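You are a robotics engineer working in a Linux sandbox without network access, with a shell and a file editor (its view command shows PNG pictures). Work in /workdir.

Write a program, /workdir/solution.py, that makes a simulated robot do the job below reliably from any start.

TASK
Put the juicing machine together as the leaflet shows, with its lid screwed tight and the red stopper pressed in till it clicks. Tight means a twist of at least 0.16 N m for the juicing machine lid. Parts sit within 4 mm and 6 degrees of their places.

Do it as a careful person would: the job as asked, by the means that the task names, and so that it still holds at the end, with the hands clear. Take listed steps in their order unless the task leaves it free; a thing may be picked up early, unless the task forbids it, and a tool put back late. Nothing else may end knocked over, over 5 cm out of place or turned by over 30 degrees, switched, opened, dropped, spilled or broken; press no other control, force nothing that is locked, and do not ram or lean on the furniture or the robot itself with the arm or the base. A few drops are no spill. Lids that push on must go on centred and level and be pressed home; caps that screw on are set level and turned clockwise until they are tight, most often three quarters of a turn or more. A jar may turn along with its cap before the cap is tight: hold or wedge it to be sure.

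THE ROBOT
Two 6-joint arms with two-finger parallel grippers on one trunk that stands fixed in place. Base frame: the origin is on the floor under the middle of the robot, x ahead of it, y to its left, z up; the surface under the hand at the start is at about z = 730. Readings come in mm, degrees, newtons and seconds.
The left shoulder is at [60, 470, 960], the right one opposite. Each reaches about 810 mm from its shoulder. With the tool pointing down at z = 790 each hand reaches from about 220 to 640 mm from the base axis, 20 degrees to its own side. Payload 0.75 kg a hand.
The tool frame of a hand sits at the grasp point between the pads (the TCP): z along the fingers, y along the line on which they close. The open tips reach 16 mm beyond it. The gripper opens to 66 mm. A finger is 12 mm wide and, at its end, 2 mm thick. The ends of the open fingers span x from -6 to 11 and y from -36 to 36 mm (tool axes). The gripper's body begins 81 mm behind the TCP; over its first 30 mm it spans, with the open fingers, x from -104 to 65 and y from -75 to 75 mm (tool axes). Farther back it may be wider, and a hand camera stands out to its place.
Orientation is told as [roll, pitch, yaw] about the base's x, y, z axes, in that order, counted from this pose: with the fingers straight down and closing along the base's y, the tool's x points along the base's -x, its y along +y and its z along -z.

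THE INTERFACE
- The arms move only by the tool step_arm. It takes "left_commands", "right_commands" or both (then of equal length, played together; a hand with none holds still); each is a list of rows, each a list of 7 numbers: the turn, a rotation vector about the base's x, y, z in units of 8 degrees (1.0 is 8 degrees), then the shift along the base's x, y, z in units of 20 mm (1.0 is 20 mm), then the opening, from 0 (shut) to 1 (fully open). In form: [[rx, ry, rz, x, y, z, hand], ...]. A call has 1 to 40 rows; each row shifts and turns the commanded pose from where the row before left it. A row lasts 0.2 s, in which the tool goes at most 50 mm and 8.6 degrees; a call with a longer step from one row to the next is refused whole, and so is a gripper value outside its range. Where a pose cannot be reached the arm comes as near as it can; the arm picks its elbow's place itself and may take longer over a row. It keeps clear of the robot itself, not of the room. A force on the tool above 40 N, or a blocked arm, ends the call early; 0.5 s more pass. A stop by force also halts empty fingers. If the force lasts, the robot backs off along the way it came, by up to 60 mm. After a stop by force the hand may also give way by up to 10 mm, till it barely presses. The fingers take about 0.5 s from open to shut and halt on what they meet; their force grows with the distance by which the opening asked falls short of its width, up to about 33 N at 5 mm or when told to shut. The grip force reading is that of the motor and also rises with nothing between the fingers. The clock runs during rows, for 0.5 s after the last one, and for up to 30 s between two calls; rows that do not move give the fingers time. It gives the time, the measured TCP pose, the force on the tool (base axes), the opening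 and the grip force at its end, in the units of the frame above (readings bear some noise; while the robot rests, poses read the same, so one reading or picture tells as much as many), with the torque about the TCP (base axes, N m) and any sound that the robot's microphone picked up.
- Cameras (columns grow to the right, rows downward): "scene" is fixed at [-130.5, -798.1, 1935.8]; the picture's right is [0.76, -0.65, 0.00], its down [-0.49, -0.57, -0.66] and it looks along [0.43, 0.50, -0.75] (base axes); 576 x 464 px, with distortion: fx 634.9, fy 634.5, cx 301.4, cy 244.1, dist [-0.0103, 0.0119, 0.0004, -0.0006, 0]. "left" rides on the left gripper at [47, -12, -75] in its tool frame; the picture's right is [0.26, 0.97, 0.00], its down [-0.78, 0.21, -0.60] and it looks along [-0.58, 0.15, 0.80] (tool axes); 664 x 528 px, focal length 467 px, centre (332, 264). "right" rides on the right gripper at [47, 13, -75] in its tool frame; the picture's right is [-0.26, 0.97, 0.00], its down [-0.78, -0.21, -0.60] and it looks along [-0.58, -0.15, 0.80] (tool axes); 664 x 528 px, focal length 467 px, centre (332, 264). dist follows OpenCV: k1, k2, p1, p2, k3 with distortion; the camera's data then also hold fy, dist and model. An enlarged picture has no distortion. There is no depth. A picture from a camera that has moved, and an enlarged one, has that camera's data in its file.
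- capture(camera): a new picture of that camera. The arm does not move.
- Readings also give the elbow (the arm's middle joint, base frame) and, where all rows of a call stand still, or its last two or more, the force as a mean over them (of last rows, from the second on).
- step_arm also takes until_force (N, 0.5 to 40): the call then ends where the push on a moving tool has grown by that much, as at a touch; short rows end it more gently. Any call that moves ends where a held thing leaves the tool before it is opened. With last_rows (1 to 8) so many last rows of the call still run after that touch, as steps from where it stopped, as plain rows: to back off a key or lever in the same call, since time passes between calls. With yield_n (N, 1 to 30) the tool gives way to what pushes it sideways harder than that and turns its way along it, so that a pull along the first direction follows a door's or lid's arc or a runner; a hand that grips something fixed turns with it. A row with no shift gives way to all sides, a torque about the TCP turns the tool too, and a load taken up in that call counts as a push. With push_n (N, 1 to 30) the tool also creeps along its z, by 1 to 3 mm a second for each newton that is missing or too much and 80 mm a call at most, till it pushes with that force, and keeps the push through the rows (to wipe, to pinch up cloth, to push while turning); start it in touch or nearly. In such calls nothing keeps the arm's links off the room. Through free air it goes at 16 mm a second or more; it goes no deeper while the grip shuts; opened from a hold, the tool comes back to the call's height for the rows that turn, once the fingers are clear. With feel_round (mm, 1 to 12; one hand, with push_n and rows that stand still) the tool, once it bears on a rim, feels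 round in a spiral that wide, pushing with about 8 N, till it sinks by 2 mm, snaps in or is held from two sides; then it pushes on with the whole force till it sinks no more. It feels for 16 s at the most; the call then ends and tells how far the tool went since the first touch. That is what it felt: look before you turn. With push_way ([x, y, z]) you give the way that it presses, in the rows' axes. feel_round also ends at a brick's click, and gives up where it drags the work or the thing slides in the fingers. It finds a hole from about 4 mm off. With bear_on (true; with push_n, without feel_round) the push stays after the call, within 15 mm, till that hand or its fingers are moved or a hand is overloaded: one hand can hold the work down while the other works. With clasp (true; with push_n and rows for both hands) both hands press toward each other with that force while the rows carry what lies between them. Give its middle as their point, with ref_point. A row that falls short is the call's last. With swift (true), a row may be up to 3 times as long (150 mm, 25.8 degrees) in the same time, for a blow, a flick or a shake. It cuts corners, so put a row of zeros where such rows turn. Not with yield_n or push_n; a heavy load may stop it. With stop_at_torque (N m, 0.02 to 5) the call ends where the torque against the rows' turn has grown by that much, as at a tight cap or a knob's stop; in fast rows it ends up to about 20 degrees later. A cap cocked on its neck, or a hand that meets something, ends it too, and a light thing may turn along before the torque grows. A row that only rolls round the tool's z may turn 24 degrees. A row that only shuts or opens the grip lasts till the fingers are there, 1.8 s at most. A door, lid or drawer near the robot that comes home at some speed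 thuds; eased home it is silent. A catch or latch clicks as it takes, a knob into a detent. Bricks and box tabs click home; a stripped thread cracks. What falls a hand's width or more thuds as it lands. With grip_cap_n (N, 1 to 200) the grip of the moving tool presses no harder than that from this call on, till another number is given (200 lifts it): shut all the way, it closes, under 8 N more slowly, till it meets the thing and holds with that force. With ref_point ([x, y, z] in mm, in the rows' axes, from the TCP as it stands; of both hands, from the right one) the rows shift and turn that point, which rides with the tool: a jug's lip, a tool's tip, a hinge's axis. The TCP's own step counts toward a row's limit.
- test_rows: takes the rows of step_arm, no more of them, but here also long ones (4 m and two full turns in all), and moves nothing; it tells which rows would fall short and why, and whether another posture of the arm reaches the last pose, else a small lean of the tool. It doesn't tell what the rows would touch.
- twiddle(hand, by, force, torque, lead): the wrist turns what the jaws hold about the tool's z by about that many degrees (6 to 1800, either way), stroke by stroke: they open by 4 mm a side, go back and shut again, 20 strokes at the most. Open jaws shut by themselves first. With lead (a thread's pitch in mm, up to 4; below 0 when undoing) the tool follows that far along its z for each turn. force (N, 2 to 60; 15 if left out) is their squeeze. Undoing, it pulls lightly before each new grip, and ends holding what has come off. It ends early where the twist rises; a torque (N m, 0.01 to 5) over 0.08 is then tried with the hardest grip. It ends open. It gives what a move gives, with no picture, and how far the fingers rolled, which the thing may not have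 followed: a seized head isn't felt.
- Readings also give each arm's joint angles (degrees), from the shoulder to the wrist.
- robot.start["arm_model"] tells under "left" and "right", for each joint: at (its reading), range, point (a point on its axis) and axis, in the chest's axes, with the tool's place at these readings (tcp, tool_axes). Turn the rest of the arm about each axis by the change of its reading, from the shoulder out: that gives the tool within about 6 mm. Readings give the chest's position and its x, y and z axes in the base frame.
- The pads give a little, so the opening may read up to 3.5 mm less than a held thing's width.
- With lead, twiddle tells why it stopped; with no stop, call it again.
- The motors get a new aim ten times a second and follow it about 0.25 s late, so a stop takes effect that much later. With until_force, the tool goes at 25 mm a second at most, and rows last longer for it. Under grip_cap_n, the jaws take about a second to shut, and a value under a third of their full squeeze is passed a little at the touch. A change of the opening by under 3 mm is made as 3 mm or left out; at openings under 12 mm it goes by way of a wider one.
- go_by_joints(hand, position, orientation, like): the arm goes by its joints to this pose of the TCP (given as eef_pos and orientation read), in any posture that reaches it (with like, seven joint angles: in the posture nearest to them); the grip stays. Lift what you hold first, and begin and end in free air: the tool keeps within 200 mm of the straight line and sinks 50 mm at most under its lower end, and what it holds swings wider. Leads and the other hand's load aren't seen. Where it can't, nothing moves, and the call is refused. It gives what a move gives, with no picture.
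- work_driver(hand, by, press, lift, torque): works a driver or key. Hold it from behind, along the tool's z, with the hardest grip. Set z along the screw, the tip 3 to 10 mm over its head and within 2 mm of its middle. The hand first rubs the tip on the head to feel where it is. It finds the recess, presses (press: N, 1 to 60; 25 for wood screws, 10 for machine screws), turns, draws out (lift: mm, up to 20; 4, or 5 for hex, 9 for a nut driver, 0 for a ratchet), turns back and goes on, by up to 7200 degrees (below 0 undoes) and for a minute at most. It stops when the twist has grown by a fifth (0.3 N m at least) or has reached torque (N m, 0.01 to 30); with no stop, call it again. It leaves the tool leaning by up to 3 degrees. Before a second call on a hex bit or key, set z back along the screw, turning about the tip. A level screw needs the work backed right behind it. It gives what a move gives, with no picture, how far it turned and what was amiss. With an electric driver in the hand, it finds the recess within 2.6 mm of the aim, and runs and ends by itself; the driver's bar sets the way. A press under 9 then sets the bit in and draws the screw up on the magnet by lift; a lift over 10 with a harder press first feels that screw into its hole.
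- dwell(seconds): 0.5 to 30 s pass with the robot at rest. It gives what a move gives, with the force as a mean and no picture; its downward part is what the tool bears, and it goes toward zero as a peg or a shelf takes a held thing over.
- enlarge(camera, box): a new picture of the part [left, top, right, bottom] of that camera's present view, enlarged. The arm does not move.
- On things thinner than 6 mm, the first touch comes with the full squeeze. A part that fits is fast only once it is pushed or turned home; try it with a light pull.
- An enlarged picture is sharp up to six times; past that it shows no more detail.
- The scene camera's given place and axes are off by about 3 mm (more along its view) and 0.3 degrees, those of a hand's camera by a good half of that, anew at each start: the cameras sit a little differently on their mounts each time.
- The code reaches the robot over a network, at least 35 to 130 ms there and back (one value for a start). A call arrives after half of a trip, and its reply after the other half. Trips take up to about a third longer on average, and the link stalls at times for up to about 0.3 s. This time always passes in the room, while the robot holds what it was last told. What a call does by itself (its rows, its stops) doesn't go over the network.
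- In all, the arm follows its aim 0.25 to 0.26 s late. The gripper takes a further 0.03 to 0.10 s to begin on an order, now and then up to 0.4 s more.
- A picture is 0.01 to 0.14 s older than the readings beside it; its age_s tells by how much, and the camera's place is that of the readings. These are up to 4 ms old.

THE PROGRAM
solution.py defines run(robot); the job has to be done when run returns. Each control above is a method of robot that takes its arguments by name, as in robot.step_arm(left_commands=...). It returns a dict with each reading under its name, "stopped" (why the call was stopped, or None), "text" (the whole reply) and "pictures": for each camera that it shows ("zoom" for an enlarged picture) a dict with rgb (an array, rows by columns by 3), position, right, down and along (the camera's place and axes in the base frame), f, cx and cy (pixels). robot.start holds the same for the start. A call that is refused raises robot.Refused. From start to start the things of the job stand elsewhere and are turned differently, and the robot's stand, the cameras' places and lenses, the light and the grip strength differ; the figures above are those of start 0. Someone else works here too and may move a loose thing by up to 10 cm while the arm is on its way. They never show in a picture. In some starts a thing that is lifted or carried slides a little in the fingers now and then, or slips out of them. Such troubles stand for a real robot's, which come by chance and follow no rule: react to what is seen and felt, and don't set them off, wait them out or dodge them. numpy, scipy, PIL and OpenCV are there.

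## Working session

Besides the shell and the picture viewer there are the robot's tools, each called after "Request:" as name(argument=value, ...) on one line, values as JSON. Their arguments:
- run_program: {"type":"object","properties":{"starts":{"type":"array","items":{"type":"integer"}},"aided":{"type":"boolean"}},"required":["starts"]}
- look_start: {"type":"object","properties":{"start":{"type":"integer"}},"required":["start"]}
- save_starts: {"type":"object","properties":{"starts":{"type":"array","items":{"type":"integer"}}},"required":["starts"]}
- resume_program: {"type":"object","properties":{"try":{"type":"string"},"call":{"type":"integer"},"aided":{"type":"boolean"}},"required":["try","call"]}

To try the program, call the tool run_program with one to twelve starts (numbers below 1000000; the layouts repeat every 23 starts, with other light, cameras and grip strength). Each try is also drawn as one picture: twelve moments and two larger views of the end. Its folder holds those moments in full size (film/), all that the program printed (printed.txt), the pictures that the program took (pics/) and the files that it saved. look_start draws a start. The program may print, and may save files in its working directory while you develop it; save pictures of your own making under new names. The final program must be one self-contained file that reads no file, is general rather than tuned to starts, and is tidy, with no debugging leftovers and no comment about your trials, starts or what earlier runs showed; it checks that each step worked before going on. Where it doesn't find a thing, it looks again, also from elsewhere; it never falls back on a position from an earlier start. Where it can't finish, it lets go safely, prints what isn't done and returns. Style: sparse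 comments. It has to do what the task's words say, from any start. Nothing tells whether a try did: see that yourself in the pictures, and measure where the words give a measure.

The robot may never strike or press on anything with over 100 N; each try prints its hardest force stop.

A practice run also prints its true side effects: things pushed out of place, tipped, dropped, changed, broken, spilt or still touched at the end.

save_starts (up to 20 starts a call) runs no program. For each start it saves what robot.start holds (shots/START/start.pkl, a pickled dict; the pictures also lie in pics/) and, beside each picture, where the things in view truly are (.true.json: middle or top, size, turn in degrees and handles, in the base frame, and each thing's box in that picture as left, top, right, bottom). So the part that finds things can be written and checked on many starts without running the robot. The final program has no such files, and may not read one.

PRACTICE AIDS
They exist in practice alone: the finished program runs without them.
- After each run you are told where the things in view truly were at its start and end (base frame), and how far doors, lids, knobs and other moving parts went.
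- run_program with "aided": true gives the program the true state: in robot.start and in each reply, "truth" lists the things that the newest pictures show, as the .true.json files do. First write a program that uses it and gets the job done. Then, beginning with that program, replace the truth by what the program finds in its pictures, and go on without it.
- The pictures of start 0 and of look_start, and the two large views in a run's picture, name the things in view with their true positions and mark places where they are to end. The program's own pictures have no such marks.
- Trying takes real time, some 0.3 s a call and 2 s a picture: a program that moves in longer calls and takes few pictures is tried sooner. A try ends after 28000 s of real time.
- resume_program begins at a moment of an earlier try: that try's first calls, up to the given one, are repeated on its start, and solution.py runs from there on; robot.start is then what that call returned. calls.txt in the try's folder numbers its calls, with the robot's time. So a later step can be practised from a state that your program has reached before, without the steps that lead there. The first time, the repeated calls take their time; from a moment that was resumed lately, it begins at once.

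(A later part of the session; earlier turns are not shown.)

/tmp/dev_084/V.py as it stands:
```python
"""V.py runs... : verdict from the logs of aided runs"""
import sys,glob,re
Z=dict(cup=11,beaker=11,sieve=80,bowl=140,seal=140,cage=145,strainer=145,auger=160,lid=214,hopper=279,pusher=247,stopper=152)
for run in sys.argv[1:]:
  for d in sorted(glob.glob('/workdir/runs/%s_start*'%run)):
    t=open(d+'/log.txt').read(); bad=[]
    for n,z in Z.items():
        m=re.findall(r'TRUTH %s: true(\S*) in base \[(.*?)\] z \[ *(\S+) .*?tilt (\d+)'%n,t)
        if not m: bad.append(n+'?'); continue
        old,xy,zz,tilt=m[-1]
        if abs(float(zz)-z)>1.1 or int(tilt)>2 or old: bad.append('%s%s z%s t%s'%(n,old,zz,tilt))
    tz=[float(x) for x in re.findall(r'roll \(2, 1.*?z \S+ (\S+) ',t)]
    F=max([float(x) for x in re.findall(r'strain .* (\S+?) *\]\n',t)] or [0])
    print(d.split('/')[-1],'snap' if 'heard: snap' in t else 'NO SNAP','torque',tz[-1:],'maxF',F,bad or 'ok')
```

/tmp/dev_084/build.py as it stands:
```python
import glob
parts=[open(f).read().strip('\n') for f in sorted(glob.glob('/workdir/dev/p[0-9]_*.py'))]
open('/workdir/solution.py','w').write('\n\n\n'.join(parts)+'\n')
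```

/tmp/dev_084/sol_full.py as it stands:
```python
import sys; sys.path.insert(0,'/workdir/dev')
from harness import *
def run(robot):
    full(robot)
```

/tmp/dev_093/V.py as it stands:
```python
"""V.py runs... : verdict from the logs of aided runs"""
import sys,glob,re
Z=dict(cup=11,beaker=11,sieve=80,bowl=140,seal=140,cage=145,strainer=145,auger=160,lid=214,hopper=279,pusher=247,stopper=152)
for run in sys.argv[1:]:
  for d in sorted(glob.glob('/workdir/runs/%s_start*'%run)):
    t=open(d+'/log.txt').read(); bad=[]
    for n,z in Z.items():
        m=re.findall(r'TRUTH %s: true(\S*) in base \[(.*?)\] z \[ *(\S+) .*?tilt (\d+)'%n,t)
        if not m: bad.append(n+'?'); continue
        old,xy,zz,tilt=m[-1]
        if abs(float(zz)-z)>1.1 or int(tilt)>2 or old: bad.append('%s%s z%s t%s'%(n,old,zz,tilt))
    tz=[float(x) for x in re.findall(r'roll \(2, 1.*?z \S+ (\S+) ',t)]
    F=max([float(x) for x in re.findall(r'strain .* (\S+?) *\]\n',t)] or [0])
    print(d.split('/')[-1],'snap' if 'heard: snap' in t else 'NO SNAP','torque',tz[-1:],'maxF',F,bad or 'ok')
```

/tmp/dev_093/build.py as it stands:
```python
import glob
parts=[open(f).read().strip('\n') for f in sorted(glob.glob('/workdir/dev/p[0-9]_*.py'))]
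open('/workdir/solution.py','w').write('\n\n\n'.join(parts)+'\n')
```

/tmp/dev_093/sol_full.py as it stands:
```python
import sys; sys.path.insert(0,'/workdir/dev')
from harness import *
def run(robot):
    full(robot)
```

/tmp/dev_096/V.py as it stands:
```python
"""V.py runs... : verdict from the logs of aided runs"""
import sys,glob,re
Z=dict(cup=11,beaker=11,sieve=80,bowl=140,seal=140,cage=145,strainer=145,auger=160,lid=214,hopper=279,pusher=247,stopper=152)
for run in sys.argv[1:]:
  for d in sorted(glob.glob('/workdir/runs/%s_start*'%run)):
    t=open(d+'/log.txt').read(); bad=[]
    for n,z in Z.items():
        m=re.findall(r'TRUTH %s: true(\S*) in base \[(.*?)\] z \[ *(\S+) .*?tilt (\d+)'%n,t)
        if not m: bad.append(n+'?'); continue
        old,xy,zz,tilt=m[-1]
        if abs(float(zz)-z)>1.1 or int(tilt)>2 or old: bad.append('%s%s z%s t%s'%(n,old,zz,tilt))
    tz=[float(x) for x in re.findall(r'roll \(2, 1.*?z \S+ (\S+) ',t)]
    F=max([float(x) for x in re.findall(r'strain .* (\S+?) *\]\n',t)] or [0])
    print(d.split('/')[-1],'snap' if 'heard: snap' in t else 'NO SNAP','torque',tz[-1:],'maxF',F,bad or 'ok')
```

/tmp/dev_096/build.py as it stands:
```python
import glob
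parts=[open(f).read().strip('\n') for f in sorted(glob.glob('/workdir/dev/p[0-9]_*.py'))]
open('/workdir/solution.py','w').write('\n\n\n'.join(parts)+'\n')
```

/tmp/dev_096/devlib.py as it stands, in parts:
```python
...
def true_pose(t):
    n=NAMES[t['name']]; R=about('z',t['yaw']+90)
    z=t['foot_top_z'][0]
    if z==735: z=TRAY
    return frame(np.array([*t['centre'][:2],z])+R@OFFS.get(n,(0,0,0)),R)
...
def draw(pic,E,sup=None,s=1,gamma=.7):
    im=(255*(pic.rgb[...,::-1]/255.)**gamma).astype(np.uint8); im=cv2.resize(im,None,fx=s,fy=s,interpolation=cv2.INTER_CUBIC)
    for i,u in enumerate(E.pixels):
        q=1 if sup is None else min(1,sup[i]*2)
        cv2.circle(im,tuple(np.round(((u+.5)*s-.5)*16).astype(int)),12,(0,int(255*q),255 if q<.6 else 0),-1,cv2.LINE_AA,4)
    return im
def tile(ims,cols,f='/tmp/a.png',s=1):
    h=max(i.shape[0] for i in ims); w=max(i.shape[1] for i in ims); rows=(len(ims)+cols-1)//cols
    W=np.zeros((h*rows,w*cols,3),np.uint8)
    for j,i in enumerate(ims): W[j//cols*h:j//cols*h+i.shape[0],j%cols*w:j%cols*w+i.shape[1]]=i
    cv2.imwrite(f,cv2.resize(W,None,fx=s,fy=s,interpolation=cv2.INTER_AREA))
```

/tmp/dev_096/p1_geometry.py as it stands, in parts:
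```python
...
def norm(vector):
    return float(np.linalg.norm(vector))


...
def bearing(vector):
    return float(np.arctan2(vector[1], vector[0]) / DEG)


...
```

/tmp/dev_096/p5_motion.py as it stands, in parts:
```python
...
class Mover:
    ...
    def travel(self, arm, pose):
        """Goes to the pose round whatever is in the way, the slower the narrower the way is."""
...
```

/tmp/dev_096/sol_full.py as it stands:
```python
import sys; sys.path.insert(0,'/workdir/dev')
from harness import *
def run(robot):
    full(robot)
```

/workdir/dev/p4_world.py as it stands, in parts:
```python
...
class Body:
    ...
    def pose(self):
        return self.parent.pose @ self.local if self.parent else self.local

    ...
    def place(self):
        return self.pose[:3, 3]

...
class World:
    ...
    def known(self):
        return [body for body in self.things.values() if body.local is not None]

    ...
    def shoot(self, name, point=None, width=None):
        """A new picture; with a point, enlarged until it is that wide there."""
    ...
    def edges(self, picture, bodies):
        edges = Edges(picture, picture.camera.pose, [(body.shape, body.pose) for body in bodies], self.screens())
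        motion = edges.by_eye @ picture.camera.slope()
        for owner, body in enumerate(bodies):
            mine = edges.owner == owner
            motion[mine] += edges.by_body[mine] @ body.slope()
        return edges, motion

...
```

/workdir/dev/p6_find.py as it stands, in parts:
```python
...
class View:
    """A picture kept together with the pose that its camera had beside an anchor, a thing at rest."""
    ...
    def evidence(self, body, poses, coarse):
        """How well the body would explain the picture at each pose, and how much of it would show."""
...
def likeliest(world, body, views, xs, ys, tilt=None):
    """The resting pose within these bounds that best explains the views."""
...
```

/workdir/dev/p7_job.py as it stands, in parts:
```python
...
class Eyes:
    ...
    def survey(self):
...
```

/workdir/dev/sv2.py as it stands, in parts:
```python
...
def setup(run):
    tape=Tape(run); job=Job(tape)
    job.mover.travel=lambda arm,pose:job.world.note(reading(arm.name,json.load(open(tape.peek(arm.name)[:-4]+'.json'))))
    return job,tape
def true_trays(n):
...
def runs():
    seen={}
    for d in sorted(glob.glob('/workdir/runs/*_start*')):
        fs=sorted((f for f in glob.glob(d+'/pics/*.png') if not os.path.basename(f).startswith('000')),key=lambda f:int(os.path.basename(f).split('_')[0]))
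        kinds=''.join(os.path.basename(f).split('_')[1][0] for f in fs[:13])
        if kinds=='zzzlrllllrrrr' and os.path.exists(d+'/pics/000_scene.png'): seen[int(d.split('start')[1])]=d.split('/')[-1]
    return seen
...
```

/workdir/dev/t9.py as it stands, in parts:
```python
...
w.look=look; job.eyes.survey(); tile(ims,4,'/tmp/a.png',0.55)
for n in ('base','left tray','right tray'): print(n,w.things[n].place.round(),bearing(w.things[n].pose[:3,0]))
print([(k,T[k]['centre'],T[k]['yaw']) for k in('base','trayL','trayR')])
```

View /tmp/a.png

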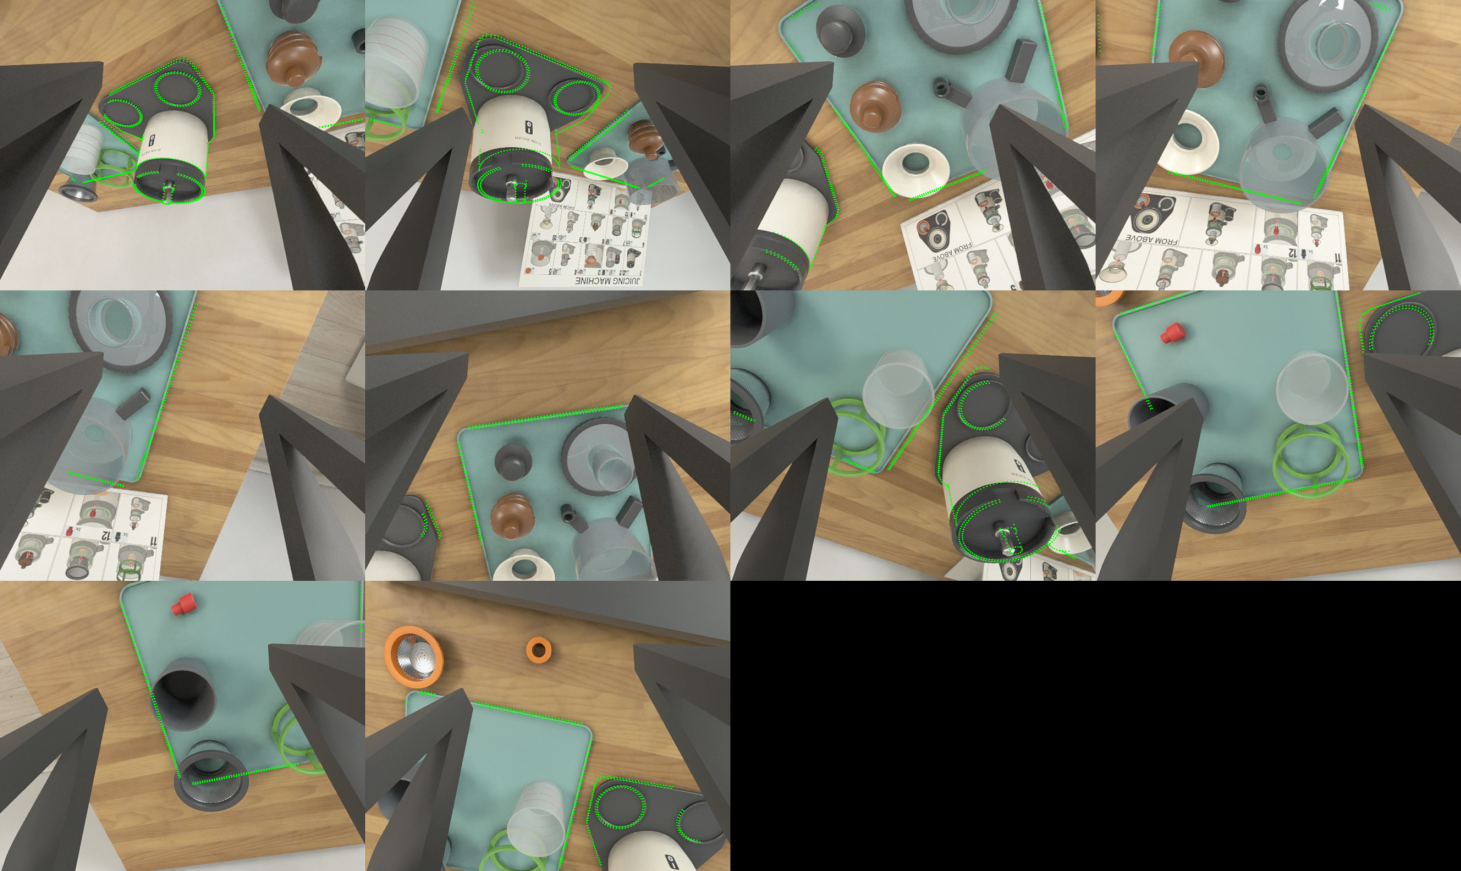

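```bash
cd /workdir/dev && cat runs 2>/dev/null; cat ../runs/093_start259/printed.txt | head; cat > t10.py <<'E'
from sv2 import *
run=sys.argv[1]
job,tape=setup(run); w=job.world; T=true_trays(int(run.split('start')[1])); ims=[]
real=w.fit
def fit(p,bodies):
    b0=bodies[0].pose
    f=real(p,bodies)
    if p.camera.name=='scene' and len(bodies)==1:
        print(bodies[0].name,b0[:3,3].round(1),'->',bodies[0].place.round(1),'%.1f'%bearing(bodies[0].pose[:3,0]),{b.name:int(100*v) for b,v in f.items()})
        if bodies[0].name=='right tray': e,_=w.edges(p,w.known()); ims.append(draw(p,e,s=1))
    return f
w.fit=fit; job.eyes.scan=lambda a:sys.exit(tile(ims,3,'/tmp/a.png',1))
print([(k,true_pose(T[k])[:3,3].round(),T[k]['yaw']+90) for k in('base','trayL','trayR')])
job.eyes.survey()
E
python3 t10.py 093_start259
```

```text
setback: the hopper is not where it was
the juicing machine is put together
[('base', array([558., -63., 730.]), 2.0), ('trayL', array([490., 293., 730.]), -3.0), ('trayR', array([ 505., -374.,  730.]), 0.0)]
base [545. -61. 730.] -> [542.5 -57.2 730. ] 3.0 {'base': 41}
base [542.5 -57.2 730. ] -> [542.1 -50.8 730. ] 3.0 {'base': 39}
base [542.1 -50.8 730. ] -> [542.3 -50.5 730. ] 2.9 {'base': 37}
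left tray [478. 295. 730.] -> [481.6 296.6 729.9] -3.6 {'left tray': 37}
left tray [481.6 296.6 729.9] -> [481.2 296.2 729.8] -3.7 {'left tray': 35}
left tray [481.2 296.2 729.8] -> [481.2 296.2 729.8] -3.7 {}
right tray [ 486. -361.  730.] -> [ 486. -361.  730.] 0.5 {}
right tray [ 486. -361.  730.] -> [ 484.9 -359.4  730. ] 0.3 {'right tray': 29}
right tray [ 484.9 -359.4  730. ] -> [ 484.1 -359.1  730.1] 0.1 {'right tray': 31}
```

View /tmp/a.png

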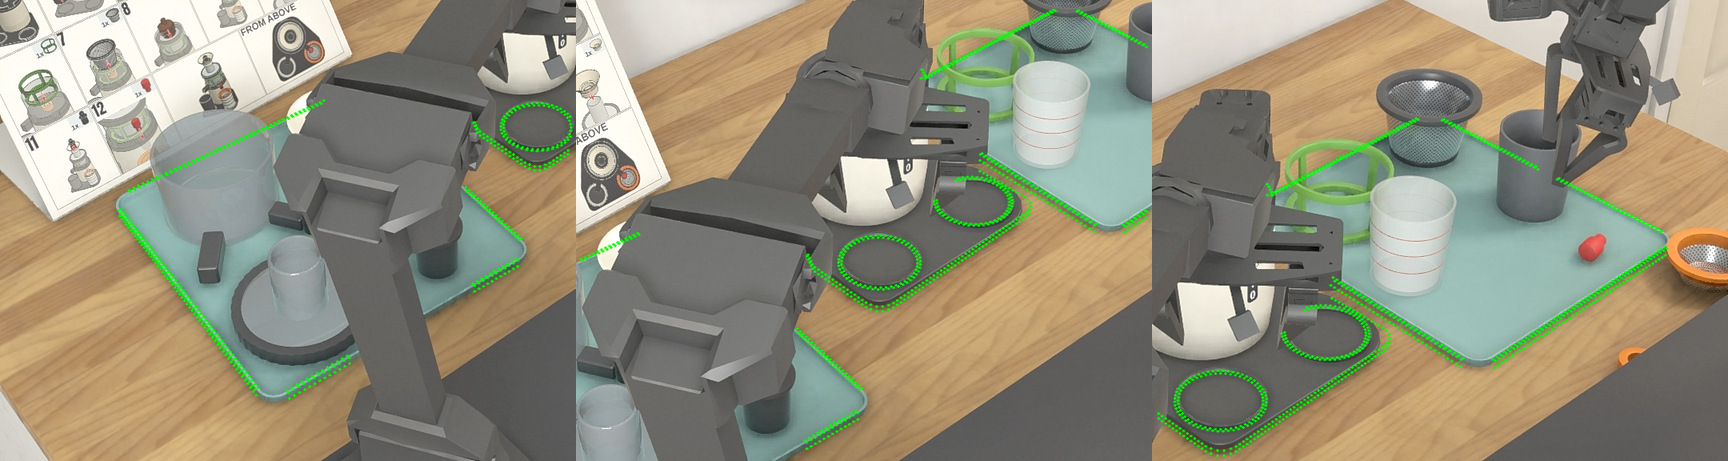

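```bash
cd /workdir/dev && cat > t11.py <<'E'
from sv2 import *
def score(body,views,pose):
    s,n=np.sum([v.evidence(body,pose[None],False) for v in views],axis=0); return float(s[0]/(n[0]+0.6)),float(n[0])
R=list(runs().values()); part=int(sys.argv[1])
for run in R[part::2]:
    job,tape=setup(run); w=job.world; T=true_trays(int(run.split('start')[1]))
    start=View(w,w.shoot('scene'),w.cameras['scene'])
    for arm in w.arms.values(): job.mover.travel(arm,None)
    tiles=[View(w,w.shoot('scene',np.array([470,y,760]),480),w.cameras['scene']) for y in (330,0,-330)]
    body=w.things['base']; x,y=true_pose(T['base'])[:2,3]; out=[]; xs,ys=(450,660),(-110,140)
    for views in (tiles,tiles+[start]):
        best=likeliest(w,body,views,xs,ys); good=score(body,views,best)
        rivals=[likeliest(w,body,views,xx,yy) for xx,yy in(((450,x-36),ys),((x+36,660),ys),(xs,(ys[0],y-36)),(xs,(y+36,ys[1]))) if xx[1]>xx[0] and yy[1]>yy[0]]
        out.append('err %2.0f  %.2f(%.1f)/%.2f'%(norm(best[:2,3]-(x,y)),*good,max(score(body,views,p)[0] for p in rivals)))
    print(run,*out,'start shows %.2f'%score(body,[start],best)[1],flush=True)
E
(timeout 570 python3 t11.py 0 > /tmp/t5a.txt 2>&1 &  timeout 570 python3 t11.py 1 > /tmp/t5b.txt 2>&1; wait); cat /tmp/t5a.txt /tmp/t5b.txt | sort -k4 | head -50
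```

```text
093_start245 err  4  0.14(0.7)/0.07 err  4  0.22(1.2)/0.09 start shows 0.56
092_start216 err 11  0.24(0.9)/0.08 err 12  0.28(1.5)/0.10 start shows 0.62
084_start240 err  5  0.25(0.9)/0.05 err  5  0.30(1.5)/0.07 start shows 0.61
078_start226 err  6  0.26(0.8)/0.10 err  6  0.27(1.2)/0.10 start shows 0.34
078_start227 err  7  0.29(0.9)/0.07 err  7  0.34(1.5)/0.07 start shows 0.57
078_start221 err  8  0.30(1.2)/0.09 err  8  0.32(1.8)/0.09 start shows 0.66
093_start243 err  4  0.31(1.1)/0.06 err  4  0.34(1.7)/0.08 start shows 0.66
084_start238 err 13  0.32(1.2)/0.16 err 13  0.33(1.8)/0.18 start shows 0.58
084_start233 err  4  0.32(1.5)/0.07 err  4  0.34(2.3)/0.08 start shows 0.73
093_start259 err 13  0.33(1.2)/0.23 err 14  0.35(1.7)/0.18 start shows 0.58
092_start201 err  5  0.33(1.3)/0.07 err  5  0.35(1.7)/0.07 start shows 0.40
091_start230 err  7  0.33(1.4)/0.09 err  6  0.37(2.2)/0.10 start shows 0.78
093_start251 err  4  0.34(1.5)/0.09 err  4  0.38(2.5)/0.09 start shows 1.00
093_start253 err 11  0.35(1.2)/0.11 err 11  0.38(1.8)/0.12 start shows 0.54
093_start247 err  5  0.35(1.6)/0.10 err  5  0.36(2.1)/0.11 start shows 0.46
092_start225 err  6  0.35(2.1)/0.07 err  6  0.37(3.1)/0.11 start shows 1.00
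093_start252 err  6  0.36(1.4)/0.10 err  6  0.39(2.4)/0.10 start shows 0.99
084_start234 err  8  0.36(1.5)/0.08 err  8  0.38(2.3)/0.10 start shows 0.73
084_start242 err  6  0.36(2.0)/0.07 err  6  0.37(3.0)/0.13 start shows 1.00
078_start217 err  5  0.36(2.5)/0.10 err  5  0.37(3.5)/0.11 start shows 1.00
078_start224 err  5  0.36(2.5)/0.11 err  5  0.38(3.5)/0.12 start shows 1.00
084_start239 err  3  0.37(1.5)/0.11 err  4  0.38(2.0)/0.09 start shows 0.50
084_start241 err  8  0.37(2.1)/0.12 err  8  0.40(3.1)/0.16 start shows 1.00
084_start231 err  0  0.37(2.2)/0.10 err  0  0.38(3.2)/0.10 start shows 1.00
084_start237 err 13  0.37(2.2)/0.13 err 13  0.39(3.2)/0.13 start shows 1.00
078_start223 err  2  0.38(2.0)/0.07 err  2  0.38(2.2)/0.08 start shows 0.28
096_start246 err  5  0.38(2.1)/0.15 err  5  0.40(3.1)/0.17 start shows 1.00
093_start249 err 10  0.38(2.3)/0.12 err 10  0.40(3.3)/0.13 start shows 1.00
093_start250 err 15  0.38(2.4)/0.16 err 15  0.39(3.4)/0.17 start shows 1.00
078_start229 err  4  0.39(1.9)/0.11 err  4  0.41(2.9)/0.12 start shows 1.00
084_start232 err  7  0.39(2.1)/0.12 err  7  0.39(3.1)/0.12 start shows 1.00
093_start248 err  7  0.39(2.1)/0.15 err  7  0.41(3.1)/0.16 start shows 1.00
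084_start236 err 10  0.39(2.6)/0.16 err 10  0.40(3.6)/0.17 start shows 1.00
093_start244 err  6  0.41(1.9)/0.14 err  5  0.41(2.6)/0.14 start shows 0.67
078_start228 err  7  0.41(2.4)/0.15 err  8  0.42(3.4)/0.16 start shows 1.00
078_start222 err  9  0.41(2.5)/0.11 err 10  0.42(3.5)/0.11 start shows 1.00
084_start235 err  2  0.43(2.2)/0.13 err  2  0.45(3.2)/0.15 start shows 1.00
```

```bash
cd /workdir && python3 dev/build.py && cp solution.py /tmp/solution_097.py && rm -rf /tmp/dev_097 && cp -r dev /tmp/dev_097 && cp dev/sol_full.py solution.py
```

```text
(no output)
```

Request:
run_program(starts=[246,237], aided=true)

```text
start 246: the program ran to its end; ended at 873 s after 786 calls; force stops 0; side effects: none; picture: runs/097_start246/film.png
truly, at the start (base frame, mm): juicing machine base middle [498.0, 96.0, 823.0], turned -94.0 degrees; pulp cup middle [520.0, -315.0, 782.0], turned -90.0 degrees; juice beaker middle [520.0, -115.0, 782.0], turned -90.0 degrees; froth sieve middle [435.0, -215.0, 750.0], turned -90.0 degrees; juicing bowl middle [615.0, 504.0, 777.0], turned -87.0 degrees; shaft seal middle [324.0, -214.0, 740.0], turned 109.0 degrees; wiper cage middle [645.0, -140.0, 766.0], turned -90.0 degrees; strainer basket middle [645.0, -290.0, 772.0], turned -90.0 degrees; juicing auger middle [528.0, 365.0, 775.0], turned -179.0 degrees; feed hopper middle [651.0, 350.0, 757.0], turned -87.0 degrees; food pusher middle [422.0, 360.0, 780.0], turned -87.0 degrees; juicing machine lid middle [448.0, 504.0, 775.0], turned -87.0 degrees; spout stopper middle [448.0, -143.0, 746.0], turned -103.0 degrees
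truly, at the end (base frame, mm): juicing machine base middle [335.0, 52.0, 823.0], turned -92.0 degrees; pulp cup middle [273.0, 126.0, 789.0], turned -14.0 degrees; juice beaker middle [269.0, -17.0, 788.0], turned -117.0 degrees; froth sieve middle [269.0, -15.0, 825.0], turned -8.0 degrees; juicing bowl middle [356.0, 52.0, 912.0], turned -95.0 degrees; feed hopper middle [374.0, 50.0, 1031.0], turned -148.0 degrees; food pusher middle [374.0, 50.0, 1022.0], turned -76.0 degrees; juicing machine lid middle [374.0, 50.0, 985.0], turned 148.0 degrees; spout stopper middle [279.0, -4.0, 898.0], turned -50.0 degrees; juicing machine fittings tray middle [545.0, -215.0, 734.0], turned -90.0 degrees

start 237: the program ran to its end; ended at 900 s after 838 calls; force stops 0; side effects: none; picture: runs/097_start237/film.png
truly, at the start (base frame, mm): juicing machine base middle [507.0, 45.0, 823.0], turned -88.0 degrees; pulp cup middle [518.0, -380.0, 782.0], turned -94.0 degrees; juice beaker middle [531.0, -181.0, 782.0], turned -94.0 degrees; froth sieve middle [300.0, -164.0, 745.0], turned -30.0 degrees; juicing bowl middle [614.0, 420.0, 777.0], turned -94.0 degrees; shaft seal middle [448.0, -180.0, 744.0], turned 92.0 degrees; wiper cage middle [654.0, -214.0, 766.0], turned -94.0 degrees; strainer basket middle [645.0, -363.0, 772.0], turned -94.0 degrees; juicing auger middle [507.0, 272.0, 775.0], turned -94.0 degrees; feed hopper middle [632.0, 263.0, 757.0], turned -94.0 degrees; food pusher middle [414.0, 312.0, 780.0], turned -11.0 degrees; juicing machine lid middle [449.0, 439.0, 775.0], turned -94.0 degrees; spout stopper middle [423.0, -415.0, 746.0], turned 22.0 degrees; juicing machine parts tray middle [535.0, 360.0, 734.0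], turned -94.0 degrees
truly, at the end (base frame, mm): juicing machine base middle [332.0, 40.0, 823.0], turned -94.0 degrees; pulp cup middle [272.0, 117.0, 789.0], turned -157.0 degrees; juice beaker middle [264.0, -27.0, 788.0], turned -66.0 degrees; froth sieve middle [264.0, -26.0, 825.0], turned -114.0 degrees; juicing bowl middle [353.0, 40.0, 912.0], turned -96.0 degrees; feed hopper middle [371.0, 38.0, 1031.0], turned 159.0 degrees; food pusher middle [372.0, 38.0, 1022.0], turned -118.0 degrees; juicing machine lid middle [371.0, 37.0, 985.0], turned 50.0 degrees; spout stopper middle [275.0, -15.0, 898.0], turned 143.0 degrees
```

```bash
cd /workdir && python3 dev/build.py && cmp solution.py /tmp/solution_097.py; python3 dev/V.py 097; grep -h "SAY\|  pull\|EXC" runs/097_start*/log.txt | cut -c1-200 | head -20; cat runs/097_start*/printed.txt | head
```

```text
097_start237 snap torque [0.4] maxF 32.2 ok
097_start246 snap torque [0.45] maxF 27.2 ok
  34 #24   pull [-175.    0.    0.] 1.0 base [546.1  45.9 729.8] 2.3 true [544.  46.] 2.0 [array([ 1.9, -1.6, -0.7]), array([ 2. ,  3.8, -0.2])]
  34 #24   pull [-205.  -44.    0.] 47.2 base [546.1  45.9 729.8] 2.3 true [544.  46.] 2.0 [array([ 1.9, -1.6, -0.7]), array([ 2. ,  3.8, -0.2])]
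  34 #24   pull [-175.    0.    0.] 1.0 base [546.1  45.9 729.8] 2.3 true [544.  46.] 2.0 [array([ 1.9, -1.6, -0.7]), array([ 2. ,  3.8, -0.2])]
  61 #36   pull [-175.    0.    0.] 1.1 base [547.9  47.6 729.5] 2.2 true [544.  46.] 2.0 [array([-0.2,  0.8,  3.8]), array([-1.3,  0.1,  1.3])]
  64 #39   pull [-160.    0.    0.] 1.1 base [532.9  48.  729.3] -0.6 true [528.  48.] 0.0 [array([18.3, -4.9, -7.9]), array([-1.1, -0.3,  0.5])]
  66 #42   pull [-135.    0.    0.] 1.0 base [509.   46.5 729.1] -1.4 true [502.  44.] -1.0 [array([13.6,  0.4, -7.4]), array([-0.6, -0.1,  1. ])]
  69 #45   pull [-110.    0.    0.] 1.1 base [483.3  43.2 729.1] -1.8 true [479.  41.] -1.0 [array([13.8, -1.8, -6.6]), array([-0.7,  0.2,  0.6])]
  71 #48   pull [-90.   5.   0.] 0.9 base [459.6  40.6 729.1] -2.3 true [453.  38.] -1.0 [array([12.6,  0.9, -8.5]), array([-1.1,  0.1,  1.1])]
  74 #51   pull [-64.  10.   0.] 0.9 base [437.3  36.7 729.1] -2.8 true [433.  36.] -2.0 [array([12.5, -2.7, -8.6]), array([0. , 0. , 0.1])]
  76 #54   pull [-44.   7.   0.] 0.8 base [415.1  36.7 729. ] -3.6 true [410.  36.] -2.0 [array([13.5, -1.7, -7.6]), array([ 0. , -0.2,  1. ])]
  79 #57   pull [-24.   8.   0.] 0.7 base [394.2  37.3 728.9] -3.2 true [387.  36.] -2.0 [array([11.5, -0.8, -9. ]), array([-0.8, -0.3,  0.4])]
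  81 #60   pull [-3.  4.  0.] 0.8 base [374.6  38.7 728.9] -3.8 true [370.  37.] -3.0 [array([11.7, -5.1, -8.9]), array([-0.1, -0.3,  0.4])]
  86 #65   pull [-2.  5.  0.] 0.8 base [373.1  37.8 729. ] -2.5 true [369.  37.] -4.0 [array([-0.6,  0.2, -2.6]), array([ 0.9, -0.2, -0.3])]
  86 #65   pull [-24. -55.   0.] 16.5 base [373.1  37.8 729. ] -2.5 true [369.  37.] -4.0 [array([-0.6,  0.2, -2.6]), array([ 0.9, -0.2, -0.3])]
 137 #110   pull [ 1. 10.  0.] 0.8 base [371.6  37.2 729.6] -3.6 true [369.  37.] -4.0 [array([ 0.2, -0.3,  0. ]), array([ 0.7,  2.7, -2.4])]
 137 #110   pull [-17. -52.   0.] 16.2 base [371.6  37.2 729.6] -3.6 true [369.  37.] -4.0 [array([ 0.2, -0.3,  0. ]), array([ 0.7,  2.7, -2.4])]
 183 #153   pull [ 1. 10.  0.] 0.7 base [371.4  36.5 729.7] -3.9 true [369.  37.] -4.0 [array([ 0. , -0.1, -0.2]), array([ 0.5,  1.2, -1.9])]
 183 #153   pull [-17. -52.   0.] 15.6 base [371.4  36.5 729.7] -3.9 true [369.  37.] -4.0 [array([ 0. , -0.1, -0.2]), array([ 0.5,  1.2, -1.9])]
 228 #197   pull [ 1. 10.  0.] 0.7 base [371.   36.3 730. ] -4.1 true [369.  37.] -4.0 [array([ 0.7,  1. , -0.4]), array([-0.4,  0.4, -2.5])]
 228 #197   pull [-17. -52.   0.] 15.4 base [371.   36.3 730. ] -4.1 true [369.  37.] -4.0 [array([ 0.7,  1. , -0.4]), array([-0.4,  0.4, -2.5])]
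```

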